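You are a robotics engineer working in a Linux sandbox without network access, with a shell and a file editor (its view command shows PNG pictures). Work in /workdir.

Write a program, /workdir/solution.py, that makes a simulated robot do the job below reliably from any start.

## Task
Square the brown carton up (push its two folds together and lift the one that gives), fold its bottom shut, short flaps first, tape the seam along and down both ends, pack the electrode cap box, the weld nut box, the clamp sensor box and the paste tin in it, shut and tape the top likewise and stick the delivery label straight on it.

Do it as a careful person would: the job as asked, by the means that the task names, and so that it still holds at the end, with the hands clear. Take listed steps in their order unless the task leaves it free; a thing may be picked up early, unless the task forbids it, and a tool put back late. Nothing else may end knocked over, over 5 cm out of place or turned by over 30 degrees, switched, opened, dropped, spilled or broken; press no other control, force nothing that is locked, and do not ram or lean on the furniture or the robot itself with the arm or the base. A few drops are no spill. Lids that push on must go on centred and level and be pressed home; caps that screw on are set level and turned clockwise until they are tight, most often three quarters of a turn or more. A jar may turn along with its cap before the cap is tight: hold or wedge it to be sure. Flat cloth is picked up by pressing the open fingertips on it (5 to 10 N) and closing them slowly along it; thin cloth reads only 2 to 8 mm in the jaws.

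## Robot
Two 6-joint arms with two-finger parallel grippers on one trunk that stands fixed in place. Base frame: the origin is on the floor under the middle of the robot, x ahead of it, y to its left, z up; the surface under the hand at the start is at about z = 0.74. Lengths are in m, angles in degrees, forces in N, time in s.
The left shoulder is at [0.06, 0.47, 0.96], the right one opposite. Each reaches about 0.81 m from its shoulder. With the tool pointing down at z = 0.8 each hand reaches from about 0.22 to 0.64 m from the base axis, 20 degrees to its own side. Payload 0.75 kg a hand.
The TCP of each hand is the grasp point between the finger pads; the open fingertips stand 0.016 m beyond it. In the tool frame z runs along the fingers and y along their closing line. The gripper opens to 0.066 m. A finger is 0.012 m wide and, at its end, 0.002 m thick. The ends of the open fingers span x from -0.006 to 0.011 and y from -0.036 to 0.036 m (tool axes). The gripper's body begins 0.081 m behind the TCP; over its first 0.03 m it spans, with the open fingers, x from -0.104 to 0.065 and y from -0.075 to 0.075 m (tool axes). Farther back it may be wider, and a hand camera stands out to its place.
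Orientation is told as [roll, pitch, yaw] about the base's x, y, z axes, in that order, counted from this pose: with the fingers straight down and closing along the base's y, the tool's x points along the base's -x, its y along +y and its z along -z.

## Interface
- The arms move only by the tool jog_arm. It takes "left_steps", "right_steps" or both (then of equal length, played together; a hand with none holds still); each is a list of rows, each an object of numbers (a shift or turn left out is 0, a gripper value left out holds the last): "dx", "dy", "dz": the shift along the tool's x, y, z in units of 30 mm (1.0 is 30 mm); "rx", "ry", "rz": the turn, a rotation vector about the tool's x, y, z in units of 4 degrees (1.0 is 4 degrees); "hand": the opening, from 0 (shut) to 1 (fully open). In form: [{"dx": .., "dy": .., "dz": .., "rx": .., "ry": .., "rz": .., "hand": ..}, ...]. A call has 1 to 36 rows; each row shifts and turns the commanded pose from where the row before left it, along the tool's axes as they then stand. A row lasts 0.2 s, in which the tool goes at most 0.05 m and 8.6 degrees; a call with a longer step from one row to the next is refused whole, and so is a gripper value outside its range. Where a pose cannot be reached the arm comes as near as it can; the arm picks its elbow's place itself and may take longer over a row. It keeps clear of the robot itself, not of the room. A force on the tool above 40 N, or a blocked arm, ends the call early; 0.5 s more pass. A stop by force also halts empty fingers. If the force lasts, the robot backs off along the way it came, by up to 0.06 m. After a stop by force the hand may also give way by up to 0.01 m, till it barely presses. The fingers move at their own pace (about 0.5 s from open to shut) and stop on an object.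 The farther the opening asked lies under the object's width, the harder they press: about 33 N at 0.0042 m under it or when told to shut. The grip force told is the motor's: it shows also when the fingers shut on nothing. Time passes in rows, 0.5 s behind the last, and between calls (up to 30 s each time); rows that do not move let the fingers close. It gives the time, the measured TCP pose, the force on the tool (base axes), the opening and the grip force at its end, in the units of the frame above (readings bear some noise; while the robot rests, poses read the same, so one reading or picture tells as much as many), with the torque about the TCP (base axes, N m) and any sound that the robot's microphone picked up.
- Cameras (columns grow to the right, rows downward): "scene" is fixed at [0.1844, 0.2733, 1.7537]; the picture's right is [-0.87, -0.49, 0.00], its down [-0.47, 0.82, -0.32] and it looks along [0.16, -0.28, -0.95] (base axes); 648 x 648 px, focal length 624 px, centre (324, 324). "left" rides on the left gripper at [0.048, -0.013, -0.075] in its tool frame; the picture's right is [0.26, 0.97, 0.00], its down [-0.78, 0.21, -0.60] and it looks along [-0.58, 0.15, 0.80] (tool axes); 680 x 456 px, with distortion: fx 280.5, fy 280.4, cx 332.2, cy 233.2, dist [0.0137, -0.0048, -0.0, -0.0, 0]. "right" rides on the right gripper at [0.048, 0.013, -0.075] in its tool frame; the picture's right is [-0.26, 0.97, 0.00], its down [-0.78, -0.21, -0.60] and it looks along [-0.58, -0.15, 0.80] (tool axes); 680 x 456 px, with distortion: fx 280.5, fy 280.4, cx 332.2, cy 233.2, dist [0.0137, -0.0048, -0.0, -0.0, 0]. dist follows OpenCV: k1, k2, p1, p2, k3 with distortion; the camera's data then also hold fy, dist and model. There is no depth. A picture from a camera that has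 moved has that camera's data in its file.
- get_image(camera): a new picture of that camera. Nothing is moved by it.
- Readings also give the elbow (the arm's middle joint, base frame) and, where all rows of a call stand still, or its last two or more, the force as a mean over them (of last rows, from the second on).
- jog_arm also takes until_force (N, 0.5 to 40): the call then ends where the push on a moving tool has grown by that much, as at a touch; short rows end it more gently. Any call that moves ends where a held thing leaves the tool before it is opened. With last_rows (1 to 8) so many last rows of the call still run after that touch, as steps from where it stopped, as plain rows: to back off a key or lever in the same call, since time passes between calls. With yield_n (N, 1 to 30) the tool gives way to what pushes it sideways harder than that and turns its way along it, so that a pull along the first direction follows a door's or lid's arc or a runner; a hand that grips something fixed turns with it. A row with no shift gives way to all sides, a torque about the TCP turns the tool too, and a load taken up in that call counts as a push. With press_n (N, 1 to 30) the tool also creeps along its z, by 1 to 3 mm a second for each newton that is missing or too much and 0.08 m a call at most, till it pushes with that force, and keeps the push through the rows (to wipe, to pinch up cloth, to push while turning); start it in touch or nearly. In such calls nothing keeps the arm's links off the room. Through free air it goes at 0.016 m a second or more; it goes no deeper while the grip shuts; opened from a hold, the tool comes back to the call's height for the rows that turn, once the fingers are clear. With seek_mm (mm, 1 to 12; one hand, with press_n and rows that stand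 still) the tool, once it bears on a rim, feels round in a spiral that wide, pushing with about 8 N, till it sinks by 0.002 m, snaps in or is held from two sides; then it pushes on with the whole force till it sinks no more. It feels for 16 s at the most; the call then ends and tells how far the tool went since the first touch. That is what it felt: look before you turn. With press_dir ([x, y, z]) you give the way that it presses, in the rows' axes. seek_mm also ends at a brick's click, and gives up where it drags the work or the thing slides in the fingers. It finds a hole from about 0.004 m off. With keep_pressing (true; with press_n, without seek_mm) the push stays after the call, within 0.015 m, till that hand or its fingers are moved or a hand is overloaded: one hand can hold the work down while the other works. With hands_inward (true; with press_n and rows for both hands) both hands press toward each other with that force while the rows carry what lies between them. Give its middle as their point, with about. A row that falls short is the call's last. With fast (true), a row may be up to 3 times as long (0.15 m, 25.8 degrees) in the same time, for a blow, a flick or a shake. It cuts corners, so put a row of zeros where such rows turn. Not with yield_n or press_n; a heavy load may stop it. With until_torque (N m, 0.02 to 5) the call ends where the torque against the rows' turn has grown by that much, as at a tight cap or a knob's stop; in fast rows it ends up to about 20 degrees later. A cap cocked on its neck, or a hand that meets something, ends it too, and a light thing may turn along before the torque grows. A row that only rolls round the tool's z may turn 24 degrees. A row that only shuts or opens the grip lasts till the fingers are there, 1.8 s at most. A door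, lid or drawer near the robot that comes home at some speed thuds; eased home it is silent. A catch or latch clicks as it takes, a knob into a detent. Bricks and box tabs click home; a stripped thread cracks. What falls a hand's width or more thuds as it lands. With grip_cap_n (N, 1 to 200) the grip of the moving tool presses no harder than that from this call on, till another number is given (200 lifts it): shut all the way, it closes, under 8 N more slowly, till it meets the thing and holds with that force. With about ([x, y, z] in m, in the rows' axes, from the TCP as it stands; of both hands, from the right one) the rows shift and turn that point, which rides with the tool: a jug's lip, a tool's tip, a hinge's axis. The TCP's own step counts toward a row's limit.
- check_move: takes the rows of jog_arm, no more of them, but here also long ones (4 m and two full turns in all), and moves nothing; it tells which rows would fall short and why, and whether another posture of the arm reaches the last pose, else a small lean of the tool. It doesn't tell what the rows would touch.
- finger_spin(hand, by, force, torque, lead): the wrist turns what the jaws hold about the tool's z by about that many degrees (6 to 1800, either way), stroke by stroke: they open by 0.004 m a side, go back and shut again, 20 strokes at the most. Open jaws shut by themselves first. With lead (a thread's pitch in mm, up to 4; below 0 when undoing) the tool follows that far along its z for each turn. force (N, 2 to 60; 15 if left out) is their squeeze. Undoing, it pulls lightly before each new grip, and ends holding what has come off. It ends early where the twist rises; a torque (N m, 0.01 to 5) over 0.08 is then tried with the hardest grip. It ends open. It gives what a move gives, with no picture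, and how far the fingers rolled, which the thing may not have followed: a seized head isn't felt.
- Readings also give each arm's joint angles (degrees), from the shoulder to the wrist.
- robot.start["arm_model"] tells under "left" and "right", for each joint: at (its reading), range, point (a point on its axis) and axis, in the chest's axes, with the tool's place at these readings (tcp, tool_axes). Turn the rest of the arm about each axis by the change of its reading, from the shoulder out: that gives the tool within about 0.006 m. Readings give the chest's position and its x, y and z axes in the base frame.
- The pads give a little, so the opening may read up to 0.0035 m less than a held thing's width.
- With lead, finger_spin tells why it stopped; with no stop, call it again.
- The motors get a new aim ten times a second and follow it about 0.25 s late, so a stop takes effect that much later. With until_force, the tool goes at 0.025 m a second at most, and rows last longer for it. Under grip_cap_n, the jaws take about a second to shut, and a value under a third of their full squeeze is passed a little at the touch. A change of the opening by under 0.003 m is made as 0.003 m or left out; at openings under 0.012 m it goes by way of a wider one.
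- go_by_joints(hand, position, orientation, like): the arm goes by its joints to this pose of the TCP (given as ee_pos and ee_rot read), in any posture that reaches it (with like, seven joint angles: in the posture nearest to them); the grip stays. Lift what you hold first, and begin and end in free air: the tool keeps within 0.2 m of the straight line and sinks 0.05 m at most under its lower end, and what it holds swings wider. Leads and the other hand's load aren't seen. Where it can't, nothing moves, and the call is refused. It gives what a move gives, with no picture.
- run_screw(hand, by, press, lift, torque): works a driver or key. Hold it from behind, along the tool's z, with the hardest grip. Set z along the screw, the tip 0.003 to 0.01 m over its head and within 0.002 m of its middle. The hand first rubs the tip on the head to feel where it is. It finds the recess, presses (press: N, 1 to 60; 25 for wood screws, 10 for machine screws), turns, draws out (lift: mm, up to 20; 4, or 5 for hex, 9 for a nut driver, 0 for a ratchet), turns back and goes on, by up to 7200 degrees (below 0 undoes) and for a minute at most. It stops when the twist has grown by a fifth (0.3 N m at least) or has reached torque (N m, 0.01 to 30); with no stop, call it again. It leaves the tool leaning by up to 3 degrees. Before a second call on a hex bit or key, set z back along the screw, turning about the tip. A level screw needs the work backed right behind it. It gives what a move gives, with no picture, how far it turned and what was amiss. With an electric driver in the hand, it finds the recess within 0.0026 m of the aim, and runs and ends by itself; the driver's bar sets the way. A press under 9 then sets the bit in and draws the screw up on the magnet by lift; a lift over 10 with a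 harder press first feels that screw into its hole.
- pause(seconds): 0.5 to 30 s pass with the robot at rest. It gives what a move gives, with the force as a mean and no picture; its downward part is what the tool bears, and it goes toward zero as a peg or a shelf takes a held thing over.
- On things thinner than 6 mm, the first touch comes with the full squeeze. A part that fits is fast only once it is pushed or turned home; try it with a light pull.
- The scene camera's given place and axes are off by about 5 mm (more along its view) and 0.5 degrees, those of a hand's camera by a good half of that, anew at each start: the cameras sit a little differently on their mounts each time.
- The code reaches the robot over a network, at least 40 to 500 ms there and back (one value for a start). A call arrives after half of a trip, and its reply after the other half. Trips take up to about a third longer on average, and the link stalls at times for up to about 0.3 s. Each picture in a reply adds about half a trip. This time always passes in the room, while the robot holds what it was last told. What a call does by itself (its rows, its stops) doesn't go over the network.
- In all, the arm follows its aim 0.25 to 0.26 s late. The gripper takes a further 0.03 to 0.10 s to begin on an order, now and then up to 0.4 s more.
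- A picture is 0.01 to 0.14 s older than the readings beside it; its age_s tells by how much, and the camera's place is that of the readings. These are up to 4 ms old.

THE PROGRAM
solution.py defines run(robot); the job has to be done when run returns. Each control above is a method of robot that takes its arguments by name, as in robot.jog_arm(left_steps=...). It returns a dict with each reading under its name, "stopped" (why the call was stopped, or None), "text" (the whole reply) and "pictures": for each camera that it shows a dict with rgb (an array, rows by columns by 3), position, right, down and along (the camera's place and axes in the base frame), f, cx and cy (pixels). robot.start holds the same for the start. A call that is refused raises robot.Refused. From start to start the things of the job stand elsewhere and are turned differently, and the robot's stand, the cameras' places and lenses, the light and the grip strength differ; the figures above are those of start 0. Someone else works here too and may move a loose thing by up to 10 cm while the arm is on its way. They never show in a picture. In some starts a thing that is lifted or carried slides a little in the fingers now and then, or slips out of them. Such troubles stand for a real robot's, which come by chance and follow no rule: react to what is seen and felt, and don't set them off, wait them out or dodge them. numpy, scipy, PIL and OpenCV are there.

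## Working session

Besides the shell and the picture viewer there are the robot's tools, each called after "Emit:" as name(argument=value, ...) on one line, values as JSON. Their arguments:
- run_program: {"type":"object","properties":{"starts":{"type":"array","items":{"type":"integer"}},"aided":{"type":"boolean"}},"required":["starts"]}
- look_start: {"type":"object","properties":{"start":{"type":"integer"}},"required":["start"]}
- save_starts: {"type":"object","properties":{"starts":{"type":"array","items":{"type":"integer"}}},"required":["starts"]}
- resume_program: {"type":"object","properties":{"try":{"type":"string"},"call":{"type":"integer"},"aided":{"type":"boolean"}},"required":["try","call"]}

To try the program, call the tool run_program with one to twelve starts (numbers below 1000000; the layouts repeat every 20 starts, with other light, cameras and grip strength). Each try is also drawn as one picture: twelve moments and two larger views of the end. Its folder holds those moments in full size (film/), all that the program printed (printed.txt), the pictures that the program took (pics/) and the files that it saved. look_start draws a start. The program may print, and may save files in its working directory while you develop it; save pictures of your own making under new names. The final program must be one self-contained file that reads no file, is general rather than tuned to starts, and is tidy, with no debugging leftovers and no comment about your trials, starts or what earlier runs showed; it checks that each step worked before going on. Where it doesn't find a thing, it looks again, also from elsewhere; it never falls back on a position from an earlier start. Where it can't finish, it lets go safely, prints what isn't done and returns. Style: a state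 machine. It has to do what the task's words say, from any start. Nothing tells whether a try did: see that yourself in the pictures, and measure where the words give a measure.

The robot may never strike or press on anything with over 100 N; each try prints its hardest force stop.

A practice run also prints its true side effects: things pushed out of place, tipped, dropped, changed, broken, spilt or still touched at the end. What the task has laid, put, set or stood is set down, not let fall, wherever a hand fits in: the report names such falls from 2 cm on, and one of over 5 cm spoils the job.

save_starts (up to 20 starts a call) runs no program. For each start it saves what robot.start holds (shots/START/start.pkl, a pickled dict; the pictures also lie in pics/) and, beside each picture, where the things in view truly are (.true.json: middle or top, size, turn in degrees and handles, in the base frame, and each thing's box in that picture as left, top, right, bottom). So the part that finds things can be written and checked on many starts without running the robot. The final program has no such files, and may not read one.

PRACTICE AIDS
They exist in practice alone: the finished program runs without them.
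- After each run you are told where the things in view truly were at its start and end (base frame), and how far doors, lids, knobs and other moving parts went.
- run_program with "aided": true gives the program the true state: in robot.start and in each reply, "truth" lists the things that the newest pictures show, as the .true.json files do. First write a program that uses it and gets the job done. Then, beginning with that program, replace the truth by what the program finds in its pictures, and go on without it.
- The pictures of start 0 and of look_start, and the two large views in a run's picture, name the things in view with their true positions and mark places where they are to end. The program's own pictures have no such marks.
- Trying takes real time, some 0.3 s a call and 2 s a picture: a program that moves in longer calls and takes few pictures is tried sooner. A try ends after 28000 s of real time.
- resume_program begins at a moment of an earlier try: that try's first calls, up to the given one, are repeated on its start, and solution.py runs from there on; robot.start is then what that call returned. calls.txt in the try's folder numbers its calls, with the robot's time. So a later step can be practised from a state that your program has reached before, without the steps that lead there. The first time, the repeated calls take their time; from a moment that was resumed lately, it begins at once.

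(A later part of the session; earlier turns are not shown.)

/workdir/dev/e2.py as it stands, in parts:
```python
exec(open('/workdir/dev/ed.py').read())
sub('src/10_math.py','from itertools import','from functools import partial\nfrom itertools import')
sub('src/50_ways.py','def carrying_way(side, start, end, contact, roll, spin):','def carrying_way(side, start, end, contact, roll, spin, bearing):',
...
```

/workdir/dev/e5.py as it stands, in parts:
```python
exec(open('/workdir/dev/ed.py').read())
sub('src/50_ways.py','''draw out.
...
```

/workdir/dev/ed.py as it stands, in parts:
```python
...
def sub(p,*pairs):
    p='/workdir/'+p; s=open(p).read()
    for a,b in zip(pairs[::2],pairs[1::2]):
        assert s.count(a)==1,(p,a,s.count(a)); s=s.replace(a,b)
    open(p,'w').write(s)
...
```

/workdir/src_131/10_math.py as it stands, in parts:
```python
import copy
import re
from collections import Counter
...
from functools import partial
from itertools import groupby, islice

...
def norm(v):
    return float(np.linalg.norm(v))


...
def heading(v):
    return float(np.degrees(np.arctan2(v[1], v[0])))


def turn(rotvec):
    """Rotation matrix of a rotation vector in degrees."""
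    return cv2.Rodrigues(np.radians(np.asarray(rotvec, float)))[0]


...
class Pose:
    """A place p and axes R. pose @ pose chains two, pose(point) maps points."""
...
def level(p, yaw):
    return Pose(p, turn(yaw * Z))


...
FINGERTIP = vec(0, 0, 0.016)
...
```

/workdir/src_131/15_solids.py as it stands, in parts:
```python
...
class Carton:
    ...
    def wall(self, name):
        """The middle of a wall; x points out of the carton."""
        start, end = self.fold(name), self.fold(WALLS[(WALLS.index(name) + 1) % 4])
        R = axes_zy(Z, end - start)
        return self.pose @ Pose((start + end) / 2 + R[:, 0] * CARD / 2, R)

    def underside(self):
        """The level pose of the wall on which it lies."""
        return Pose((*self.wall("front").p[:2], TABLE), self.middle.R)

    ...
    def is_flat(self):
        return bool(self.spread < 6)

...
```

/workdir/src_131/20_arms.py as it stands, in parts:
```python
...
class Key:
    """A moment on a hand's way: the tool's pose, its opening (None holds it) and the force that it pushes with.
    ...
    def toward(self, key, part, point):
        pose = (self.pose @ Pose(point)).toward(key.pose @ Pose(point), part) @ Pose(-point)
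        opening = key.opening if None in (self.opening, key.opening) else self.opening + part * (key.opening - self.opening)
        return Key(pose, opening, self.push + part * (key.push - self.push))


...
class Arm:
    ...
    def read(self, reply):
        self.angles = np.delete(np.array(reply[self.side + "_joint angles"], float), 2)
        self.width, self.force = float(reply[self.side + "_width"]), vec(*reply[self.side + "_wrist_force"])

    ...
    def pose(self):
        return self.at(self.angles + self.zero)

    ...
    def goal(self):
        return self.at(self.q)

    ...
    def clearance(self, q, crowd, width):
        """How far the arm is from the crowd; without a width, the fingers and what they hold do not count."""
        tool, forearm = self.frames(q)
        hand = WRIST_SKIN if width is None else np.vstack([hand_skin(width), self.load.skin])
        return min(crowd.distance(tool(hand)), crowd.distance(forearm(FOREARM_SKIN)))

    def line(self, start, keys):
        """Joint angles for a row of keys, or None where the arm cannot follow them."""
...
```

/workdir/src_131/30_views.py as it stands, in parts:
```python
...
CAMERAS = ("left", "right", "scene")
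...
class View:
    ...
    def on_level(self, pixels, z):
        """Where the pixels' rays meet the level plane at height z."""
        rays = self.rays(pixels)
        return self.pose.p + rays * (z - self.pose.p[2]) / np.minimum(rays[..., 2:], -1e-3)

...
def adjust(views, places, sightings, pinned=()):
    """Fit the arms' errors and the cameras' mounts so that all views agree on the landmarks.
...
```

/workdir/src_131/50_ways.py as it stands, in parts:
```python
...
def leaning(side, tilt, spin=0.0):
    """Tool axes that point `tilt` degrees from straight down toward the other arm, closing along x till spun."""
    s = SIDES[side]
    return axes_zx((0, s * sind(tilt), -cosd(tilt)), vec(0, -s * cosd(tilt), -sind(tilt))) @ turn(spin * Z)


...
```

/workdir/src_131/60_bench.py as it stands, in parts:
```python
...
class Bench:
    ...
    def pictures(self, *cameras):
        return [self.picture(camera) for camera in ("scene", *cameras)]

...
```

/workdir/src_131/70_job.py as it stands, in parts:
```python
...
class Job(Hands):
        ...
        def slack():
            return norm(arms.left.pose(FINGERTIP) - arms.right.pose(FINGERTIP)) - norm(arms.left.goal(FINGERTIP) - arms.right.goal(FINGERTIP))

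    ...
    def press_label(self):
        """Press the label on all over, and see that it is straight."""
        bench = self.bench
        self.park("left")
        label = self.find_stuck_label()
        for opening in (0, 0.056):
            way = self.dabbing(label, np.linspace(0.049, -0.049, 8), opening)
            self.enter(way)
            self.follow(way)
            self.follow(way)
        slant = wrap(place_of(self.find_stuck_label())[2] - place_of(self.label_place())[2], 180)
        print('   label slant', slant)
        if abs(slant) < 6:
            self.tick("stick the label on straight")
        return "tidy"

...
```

```bash
cd /workdir; sed -n 104,146p src/30_views.py; grep -n "adjust(" src/*.py; grep -n -A5 "def on_level" src/*.py; awk 'length>140{print FILENAME":"FNR":"$0}' src/*.py
```

```text
def adjust(views, places, sightings, pinned=()):
    """Fit the arms' errors and the cameras' mounts so that all views agree on the landmarks.

    The heights of the `pinned` landmarks are known. Sets the views' poses; gives a row of errors for each
    of CAMERAS, the landmarks' places and, for each view, how many of its sightings agree.
    """
    seer, mark = sightings[:, :2].astype(int).T
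    owner = np.array([CAMERAS.index(view.camera) for view in views])
    focal, centre = np.array([v.focal for v in views])[seer], np.array([v.centre for v in views])[seer]
    loose = np.full(places.shape, 0.3)
    loose[list(pinned), 2] = 0.002
    spread = np.concatenate([*(ARM_SPREAD + MOUNT_SPREAD[camera] for camera in CAMERAS), WOBBLE * len(views), loose.ravel()])
    state = np.zeros(len(spread))
    errors = state[:45].reshape(-1, 15)
    wobble = state[45:-places.size].reshape(-1, 6)
    drift = state[-places.size:].reshape(-1, 3)
    columns = np.hstack([15 * owner[seer, None] + np.arange(15), 45 + 6 * seer[:, None] + np.arange(6),
                         45 + wobble.size + 3 * mark[:, None] + np.arange(3)])
    for tolerance in np.geomspace(20, 0.6, 18):
        effects = np.zeros((len(views), 6, 21))
        for view, own, shaken, effect in zip(views, errors[owner], wobble, effects):
            view.correct(own + np.r_[np.zeros(9), shaken])
            effect[:, 9:] = np.tile(np.kron(np.diag([1, np.pi / 180]), view.pose.R), 2)
            if view.angles is not None:
                _, points, axes = chain(view.camera, view.angles + own[:6])
                effect[:, :6] = np.radians(np.hstack([np.cross(axes, view.pose.p - points), axes]).T)
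                effect[:3, 6:9] = np.eye(3)
        axes = np.array([view.pose.R.T for view in views])[seer]
        offset = (places + drift)[mark] - np.array([view.pose.p for view in views])[seer]
        local = np.einsum("nij,nj->ni", axes, offset)
        depth = np.maximum(local[:, 2:], 0.05)
        miss = centre + focal * local[:, :2] / depth - sightings[:, 2:]
        by_place = (axes[:, :2] - (local[:, :2] / depth)[:, :, None] * axes[:, 2:]) * (focal / depth)[:, :, None]
        by_pose = np.concatenate([-by_place, np.cross(by_place, offset[:, None])], 2)
        weight = 2 / np.sqrt(1 + (miss ** 2).sum(1) / tolerance ** 2)
        slopes = np.concatenate([by_pose @ effects[seer], by_place], 2) * weight[:, None, None]
        system = sparse.csr_matrix((slopes.ravel(), np.repeat(columns, 2, 0).ravel(), np.arange(0, slopes.size + 1, 24)),
                                   shape=(miss.size, len(state)))
        state -= spsolve((system.T @ system + sparse.diags(spread ** -2)).tocsc(),
                         system.T @ (miss * weight[:, None]).ravel() + state / spread ** 2)
    agreeing = np.linalg.norm(miss, axis=1) < 1
    sure = np.bincount(mark, agreeing) >= np.maximum(np.bincount(mark) - 1, 3)
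    return errors, np.where(sure[:, None], places + drift, np.nan), np.bincount(seer, agreeing)
src/30_views.py:104:def adjust(views, places, sightings, pinned=()):
src/60_bench.py:32:        errors, places, agreeing = adjust(views, places, sightings)
src/30_views.py:47:    def on_level(self, pixels, z):
src/30_views.py-48-        """Where the pixels' rays meet the level plane at height z."""
src/30_views.py-49-        rays = self.rays(pixels)
src/30_views.py-50-        return self.pose.p + rays * (z - self.pose.p[2]) / np.minimum(rays[..., 2:], -1e-3)
src/30_views.py-51-
src/30_views.py-52-    def shows(self, pixels, border=4):
src/16_things.py:53:GUN_RESTS = {"on its side": Pose(0.029 * Z), "upside down": Pose(0.022 * Z, turn(180 * X)), "on edge": Pose(0.017 * Z, turn(-6.5 * Y) @ turn(90 * X))}
src/16_things.py:64:    pieces = [span((-0.06, 0.0675), (-0.0102, 0.0102), (-0.015, 0.015)).corners(), span((0.055, 0.0675), (-0.0102, 0.0102), (-0.026, 0)).corners()]
src/50_ways.py:60:        return Key(underside @ tool_at(fold, from_euler((-30, -slant, 0)), vec(0.0025, 0.005, 0.0013)), 0, -press * underside.R @ radial, 0.008)
src/50_ways.py:102:        pose = Pose(wall(tip), carton.pose.R @ turn(bearing * Z) @ leaning(side, 62, s * spin)) @ Pose((0, s * (opening / 2 + 0.001), -0.016))
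src/50_ways.py:129:    return [[Key(tool_at(carton.pose(0, 0.085, HALF_HEIGHT + height), carton.pose.R @ leaning("left", tilt)), FULL_OPENING, -down * Z, 0.004)
src/50_ways.py:173:        rising += [key(-end - 0.002, z, near, pace=0.005), key(-end, z, near, (9, -2)), key(-end, z, near, (9, -2)), key(-end - 0.002, z, near)]
src/50_ways.py:185:    away = [key(end + 0.004, low + 0.003, far - 2), key(end + 0.03, low + 0.012, 45, pace=0.002), key(end + 0.06, low + 0.05, 25, pace=0.006),
src/50_ways.py:192:    return [[Key(pose + rise * Z, opening, pace=pace) for rise, pace in ((height, 0.015), (0.04, 0.012), (LAST_STRETCH, 0.005), (0, 0.005))]]
src/50_ways.py:223:    stops = (((0.5, 0.5), 0.21, 0.015), ((0.75, 0.85), 0.1, 0.012), ((0.72, 0.95), 0.037, 0.008), ((1, 1), LAST_STRETCH, 0.004), ((1, 1), 0, 0.004))
src/50_ways.py:241:            [Key(tipped(label, pitch, vec(ahead, 0, up)) @ grip, 0, pace=pace) for ahead, up, pace in ((0.017, 0.06, 0.004), (0.01, 0.11, 0.008))]]
src/60_bench.py:99:        """An item is known by its white label and the colour round it; only the tin's thin rim calls for a label brighter than the table."""
src/60_bench.py:210:        return None if found is None else level((*found[:2], place.p[2]), wrap(found[2] - heading(place.R[:, 0]), 180) + heading(place.R[:, 0]))
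src/65_hands.py:103:            return np.mean([arm.clearance(q, crowd, arm.width) for q in path]) + 0.006 * direction @ natural + 0.02 * min(comfort(path[-1]), 1)
src/70_job.py:22:ASIDE = sorted(((x, y) for x in np.arange(0.24, 0.5, 0.04) for y in np.arange(0.08, 0.5, 0.04)), key=lambda place: norm(place - vec(0.26, 0.1)))
src/70_job.py:23:BETWEEN_HANDS = sorted(((x, y) for x in np.arange(0.22, 0.37, 0.015) for y in np.arange(0, 0.1, 0.015)), key=lambda place: norm(place - vec(0.25, 0.04)))
src/70_job.py:178:            return norm(arms.left.pose(FINGERTIP) - arms.right.pose(FINGERTIP)) - norm(arms.left.goal(FINGERTIP) - arms.right.goal(FINGERTIP))
src/70_job.py:265:        return [self.choose(side, lambda bearing: short_flap_way(side, carton, SIDES[side] * bearing), (0, 5, 10, 15), things) for side in SIDES]
src/70_job.py:287:            return self.approach_carton(lambda: [self.choose(side, lambda choice: way(bench.carton, choice), choices, bench.things("carton"))])[0]
src/70_job.py:349:        self.follow(self.approach_gun(lambda gun: self.choose("right", partial(toppling_way, gun), range(0, 360, 45), self.bench.things("gun"))))
src/70_job.py:364:        way = self.choose("right", lambda place: reclining_way(place, grip), RECLINING_PLACES, self.bench.things(), good=0.4, holding=NOTHING)
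src/70_job.py:449:        """The gun's next stage. Gives the rest of its way, shifted onto the seam's line and along an axis `onto` what the roller has met."""
src/70_job.py:582:        free = (pose for pose in poses for skin in [item.solid(pose).skin(0.02)] if self.bench.inset(skin) > 0.005 and crowd.distance(skin) > 0.025)
src/70_job.py:594:        self.put(setting(*self.take(item, lambda: first_good((self.handling(side, item, SLANTED, setting) for side in SIDES), least_merit, 0.4))))
src/70_job.py:624:            return self.choose("right", lambda grip: lowering_way(pose @ grip, FULL_OPENING), item.grips(UPRIGHT), bench.things(item)).merit > 0.5
```

```bash
cd /workdir; python - <<'E'
exec(open('/workdir/dev/ed.py').read())
import re,glob,ast
def drop(f,pat):
    s=open(f).read(); t=re.sub(pat,'',s,count=1,flags=re.M); assert t!=s,(f,pat); open(f,'w').write(t)
drop('src/60_bench.py',r"^ +print\('   label in hand'.*\n")
drop('src/60_bench.py',r"^ +print\(\{part.*\n")
drop('src/70_job.py',r"^ +print\('   slack.*\n")
drop('src/70_job.py',r"^ +print\('   label slant.*\n")
sub('src/70_job.py','''and see that it is straight."""
        bench = self.bench
''','''and see that it is straight."""
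''')
drop('src/30_views.py',r"^    def on_level(.*\n){5}")
sub('src/30_views.py','def adjust(views, places, sightings, pinned=()):','def adjust(views, places, sightings):',
'''    The heights of the `pinned` landmarks are known. Sets the views' poses; gives a row of errors for each
    of CAMERAS, the landmarks' places and, for each view, how many of its sightings agree.
''','''    Sets the views' poses; gives a row of errors for each of CAMERAS, and the landmarks' places.
''','''    loose = np.full(places.shape, 0.3)
    loose[list(pinned), 2] = 0.002
''','','WOBBLE * len(views), loose.ravel()])','WOBBLE * len(views), [0.3] * places.size])',', np.nan), np.bincount(seer, agreeing)',', np.nan)')
sub('src/60_bench.py','errors, places, agreeing = adjust','errors, places = adjust')
sub('src/10_math.py','from itertools import groupby, islice','from itertools import islice','import copy\n','''"""Squares up a flat carton, tapes its bottom, packs it, tapes its top and labels it.

The cameras are calibrated against each other at the start; things are found by fitting their shapes to the pictures.
`Job` is the state machine: each state does one step, checks it and names the next state.
"""

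import copy
''')
cat=lambda:''.join(open(f).read() for f in sorted(glob.glob('src/*.py')))
before=ast.dump(ast.parse(cat()))
# whitespace-only wrapping of the longest lines
import tokenize,io
def wrap(line,limit=132):
    toks=[]
    try:
        for t in tokenize.generate_tokens(io.StringIO(line).readline): toks.append(t)
    except Exception: pass
    stack=[];c=[]
    for i,t in enumerate(toks):
        if t.type==tokenize.OP and t.string in '([{': stack.append(t.end[1])
        elif t.type==tokenize.OP and t.string in ')]}':
            if stack: stack.pop()
        elif stack and t.string==',' : c.append((len(stack),t.end[1],t.end[1]+1,stack[-1],0))
        elif stack and t.string in('for','if') and t.type==tokenize.NAME: c.append((len(stack),t.start[1]-1,t.start[1],stack[-1],1))
    c=[x for x in c if x[1]<=limit and x[3]+len(line)-x[2]<=limit and len(line)-x[2]>14 and x[3]<75]
    if not c: return None
    d,a,b,ind,_=min(c,key=lambda x:(x[0],-x[4],-x[1]))
    return line[:a]+'\n'+' '*ind+line[b:]
for f in sorted(glob.glob('src/*.py')):
    out=[]
    for l in open(f).read().split('\n'):
        if len(l)>136 and '"""' not in l:
            w=wrap(l)
            if w: print(w); l=w
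            else: print('## KEEP',len(l),l.strip()[:60])
        out.append(l)
    open(f,'w').write('\n'.join(out))
assert ast.dump(ast.parse(cat()))==before
E
cat dev/dr.sh
```

```text
GUN_RESTS = {"on its side": Pose(0.029 * Z), "upside down": Pose(0.022 * Z, turn(180 * X)),
             "on edge": Pose(0.017 * Z, turn(-6.5 * Y) @ turn(90 * X))}
    pieces = [span((-0.06, 0.0675), (-0.0102, 0.0102), (-0.015, 0.015)).corners(),
              span((0.055, 0.0675), (-0.0102, 0.0102), (-0.026, 0)).corners()]
            return all(arm.clearance(q, crowd, width) > 0.055 and all(norm(arm.at(q).p - place) > 0.06 for place in barred)
                       for q in (a, b))
        frame = underside if carton.is_flat() else underside.toward(goal,
                                                                    np.interp(angle, (max(start, 37), max(start + 1, 75)), (0, 1)))
        return Key(underside @ tool_at(fold, from_euler((-30, -slant, 0)), vec(0.0025, 0.005, 0.0013)), 0,
                   -press * underside.R @ radial, 0.008)
        pose = Pose(wall(tip),
                    carton.pose.R @ turn(bearing * Z) @ leaning(side, 62, s * spin)) @ Pose((0, s * (opening / 2 + 0.001), -0.016))
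    return [[Key(tool_at(carton.pose(0, 0.085, HALF_HEIGHT + height), carton.pose.R @ leaning("left", tilt)), FULL_OPENING,
                 -down * Z, 0.004)
        rising += [key(-end - 0.002, z, near, pace=0.005), key(-end, z, near, (9, -2)), key(-end, z, near, (9, -2)),
                   key(-end - 0.002, z, near)]
    away = [key(end + 0.004, low + 0.003, far - 2), key(end + 0.03, low + 0.012, 45, pace=0.002),
            key(end + 0.06, low + 0.05, 25, pace=0.006),
    return [[Key(pose + rise * Z, opening, pace=pace)
             for rise, pace in ((height, 0.015), (0.04, 0.012), (LAST_STRETCH, 0.005), (0, 0.005))]]
    stops = (((0.5, 0.5), 0.21, 0.015), ((0.75, 0.85), 0.1, 0.012), ((0.72, 0.95), 0.037, 0.008), ((1, 1), LAST_STRETCH, 0.004),
             ((1, 1), 0, 0.004))
            [Key(tipped(label, pitch, vec(ahead, 0, up)) @ grip, 0, pace=pace)
             for ahead, up, pace in ((0.017, 0.06, 0.004), (0.01, 0.11, 0.008))]]
            values, shares = fit(views, "card", lambda values: shaped(values).pieces(),
                                 [*place, carton.spread, *carton.flaps], doubt, 0.02)
            place, _ = search(views[0], "card", lambda place: carton.changed(place=place).pieces(), carton.place, 0.16,
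                              yaws, cell=0.004)
        return None if found is None else level((*found[:2], place.p[2]),
                                                wrap(found[2] - heading(place.R[:, 0]), 180) + heading(place.R[:, 0]))
            return np.mean([arm.clearance(q, crowd, arm.width)
                            for q in path]) + 0.006 * direction @ natural + 0.02 * min(comfort(path[-1]), 1)
ASIDE = sorted(((x, y) for x in np.arange(0.24, 0.5, 0.04) for y in np.arange(0.08, 0.5, 0.04)),
               key=lambda place: norm(place - vec(0.26, 0.1)))
BETWEEN_HANDS = sorted(((x, y) for x in np.arange(0.22, 0.37, 0.015) for y in np.arange(0, 0.1, 0.015)),
                       key=lambda place: norm(place - vec(0.25, 0.04)))
SLANTED = [(0, 0), (20, 0), (-20, 0), (40, 0), (-40, 0), (0, 15), (0, -15), (25, 15), (-25, 15), (25, -15), (-25, -15),
           (55, 0), (-55, 0)]
            swept = bench.carton.solids() + [solid for way in ways for q in way.path or ()
                                             for solid in self.arms[way.side].solids(q, 0)]
## KEEP 142 return norm(arms.left.pose(FINGERTIP) - arms.right.pose(FING
        return [self.choose(side, lambda bearing: short_flap_way(side, carton, SIDES[side] * bearing), (0, 5, 10, 15), things)
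                for side in SIDES]
            return self.approach_carton(lambda: [self.choose(side, lambda choice: way(bench.carton, choice), choices,
                                                             bench.things("carton"))])[0]
        self.follow(self.approach_gun(lambda gun: self.choose("right", partial(toppling_way, gun), range(0, 360, 45),
                                                              self.bench.things("gun"))))
        way = self.choose("right", lambda place: reclining_way(place, grip), RECLINING_PLACES, self.bench.things(), good=0.4,
                          holding=NOTHING)
            taping = self.choose("right", lambda near: taping_way(carton, grip, *near, *far), nears, things, good=0.55,
                                 holding=gun.load)
        free = (pose for pose in poses for skin in [item.solid(pose).skin(0.02)]
                if self.bench.inset(skin) > 0.005 and crowd.distance(skin) > 0.025)
        self.put(setting(*self.take(item, lambda: first_good((self.handling(side, item, SLANTED, setting) for side in SIDES),
                                                             least_merit, 0.4))))
            return self.choose("right", lambda grip: lowering_way(pose @ grip, FULL_OPENING), item.grips(UPRIGHT),
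                               bench.things(item)).merit > 0.5
LIM=${LIM:-0.4} /workdir/dev/two.sh dry.py "$@" | grep -v -E 'slack|slant' | sed -E 's/ (pack|clear): >[a-z]+( >[a-z]+)*//g; s/ r0.4table@8.9//g; s/ rows[0-9]+//; s/, /,/g' | cut -c1-170
```

```bash
cd /workdir; python - <<'E'
exec(open('/workdir/dev/ed.py').read())
sub('src/50_ways.py','''        frame = underside if carton.is_flat() else underside.toward(goal,
                                                                    np.interp(angle, (max(start, 37), max(start + 1, 75)), (0, 1)))
''','''        part = np.interp(angle, (max(start, 37), max(start + 1, 75)), (0, 1))
        frame = underside if carton.is_flat() else underside.toward(goal, part)
''','''        pose = Pose(wall(tip),
                    carton.pose.R @ turn(bearing * Z) @ leaning(side, 62, s * spin)) @ Pose((0, s * (opening / 2 + 0.001), -0.016))
        return Key(pose, opening,''','''        finger = Pose(wall(tip), carton.pose.R @ turn(bearing * Z) @ leaning(side, 62, s * spin))
        return Key(finger @ Pose((0, s * (opening / 2 + 0.001), -0.016)), opening,''')
sub('src/65_hands.py','''            return np.mean([arm.clearance(q, crowd, arm.width)
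                            for q in path]) + 0.006''','''            room = np.mean([arm.clearance(q, crowd, arm.width) for q in path])
            return room + 0.006''')
sub('src/70_job.py','''            return norm(arms.left.pose(FINGERTIP) - arms.right.pose(FINGERTIP)) - norm(arms.left.goal(FINGERTIP) - arms.right.goal(FINGERTIP))
''','''            apart = norm(arms.left.pose(FINGERTIP) - arms.right.pose(FINGERTIP))
            return apart - norm(arms.left.goal(FINGERTIP) - arms.right.goal(FINGERTIP))
''')
sub('src/60_bench.py','''        return None if found is None else level((*found[:2], place.p[2]),
                                                wrap(found[2] - heading(place.R[:, 0]), 180) + heading(place.R[:, 0]))
''','''        if found is None:
            return None
        return level((*found[:2], place.p[2]), wrap(found[2] - heading(place.R[:, 0]), 180) + heading(place.R[:, 0]))
''')
E
sed -n '/^def opening_way/,/^def sliding/p' src/50_ways.py | grep -n "part"; cat src/*.py > /tmp/clean.py; python -m py_compile /tmp/clean.py && timeout 200 dev/dr.sh 3 18; cat > dev/tcal.py <<'E'
exec(open('/workdir/dev/t1.py').read().split("if __name__")[0])
E
sed -n '/def calibrate/,/^    def [a-z_]*(/p' src/60_bench.py
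```

```text
11:        part = np.interp(angle, (max(start, 37), max(start + 1, 75)), (0, 1))
12:        frame = underside if carton.is_flat() else underside.toward(goal, part)
3 [375,-195,13] [390,-195,19] 28s square: l0.2carton@17/24 square: l0.2table@3/21 tape: r0.3plat@58/71 r0.3plat@58/71
18 [375,-195,13] [390,-195,19] 22s tape: r0.3plat@58/71 r0.3plat@58/71
    def calibrate(self, views):
        """Find the errors of the arms and cameras from overlapping views. Gives the landmarks seen."""
        places, sightings = landmarks(views)
        if len(places) < 100:
            raise Failed("the pictures have too little in common")
        errors, places = adjust(views, places, sightings)
        self.errors = dict(zip(CAMERAS, errors))
        for camera in CAMERAS:
            own = [view for view in views if view.camera == camera]
            self.tones[camera] = table_tone(own)
            for view in own:
                view.table = self.tones[camera]
        for side in SIDES:
            self.arms[side].recalibrate(self.errors[side][:6], self.errors[side][6:9])
        return places[~np.isnan(places[:, 0])]

    def things(self, *without):
```

```bash
cd /workdir; cat src/*.py > solution.py; python -m py_compile solution.py; grep -nE "open\(|pickle|truth|print\(" solution.py | grep -v "footprint\|def \|_open(\|\.opened" ; md5sum solution.py; cp solution.py old/clean_132.py
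```

```text
2640:        print(f"{state}: {reason}")
2691:                print(f"{state}: {failure}")
2702:        print("not done: " + ", ".join(self.to_do) if self.to_do else "done")
a90e673b1343cbb5a71b86dc607de54d  solution.py
```

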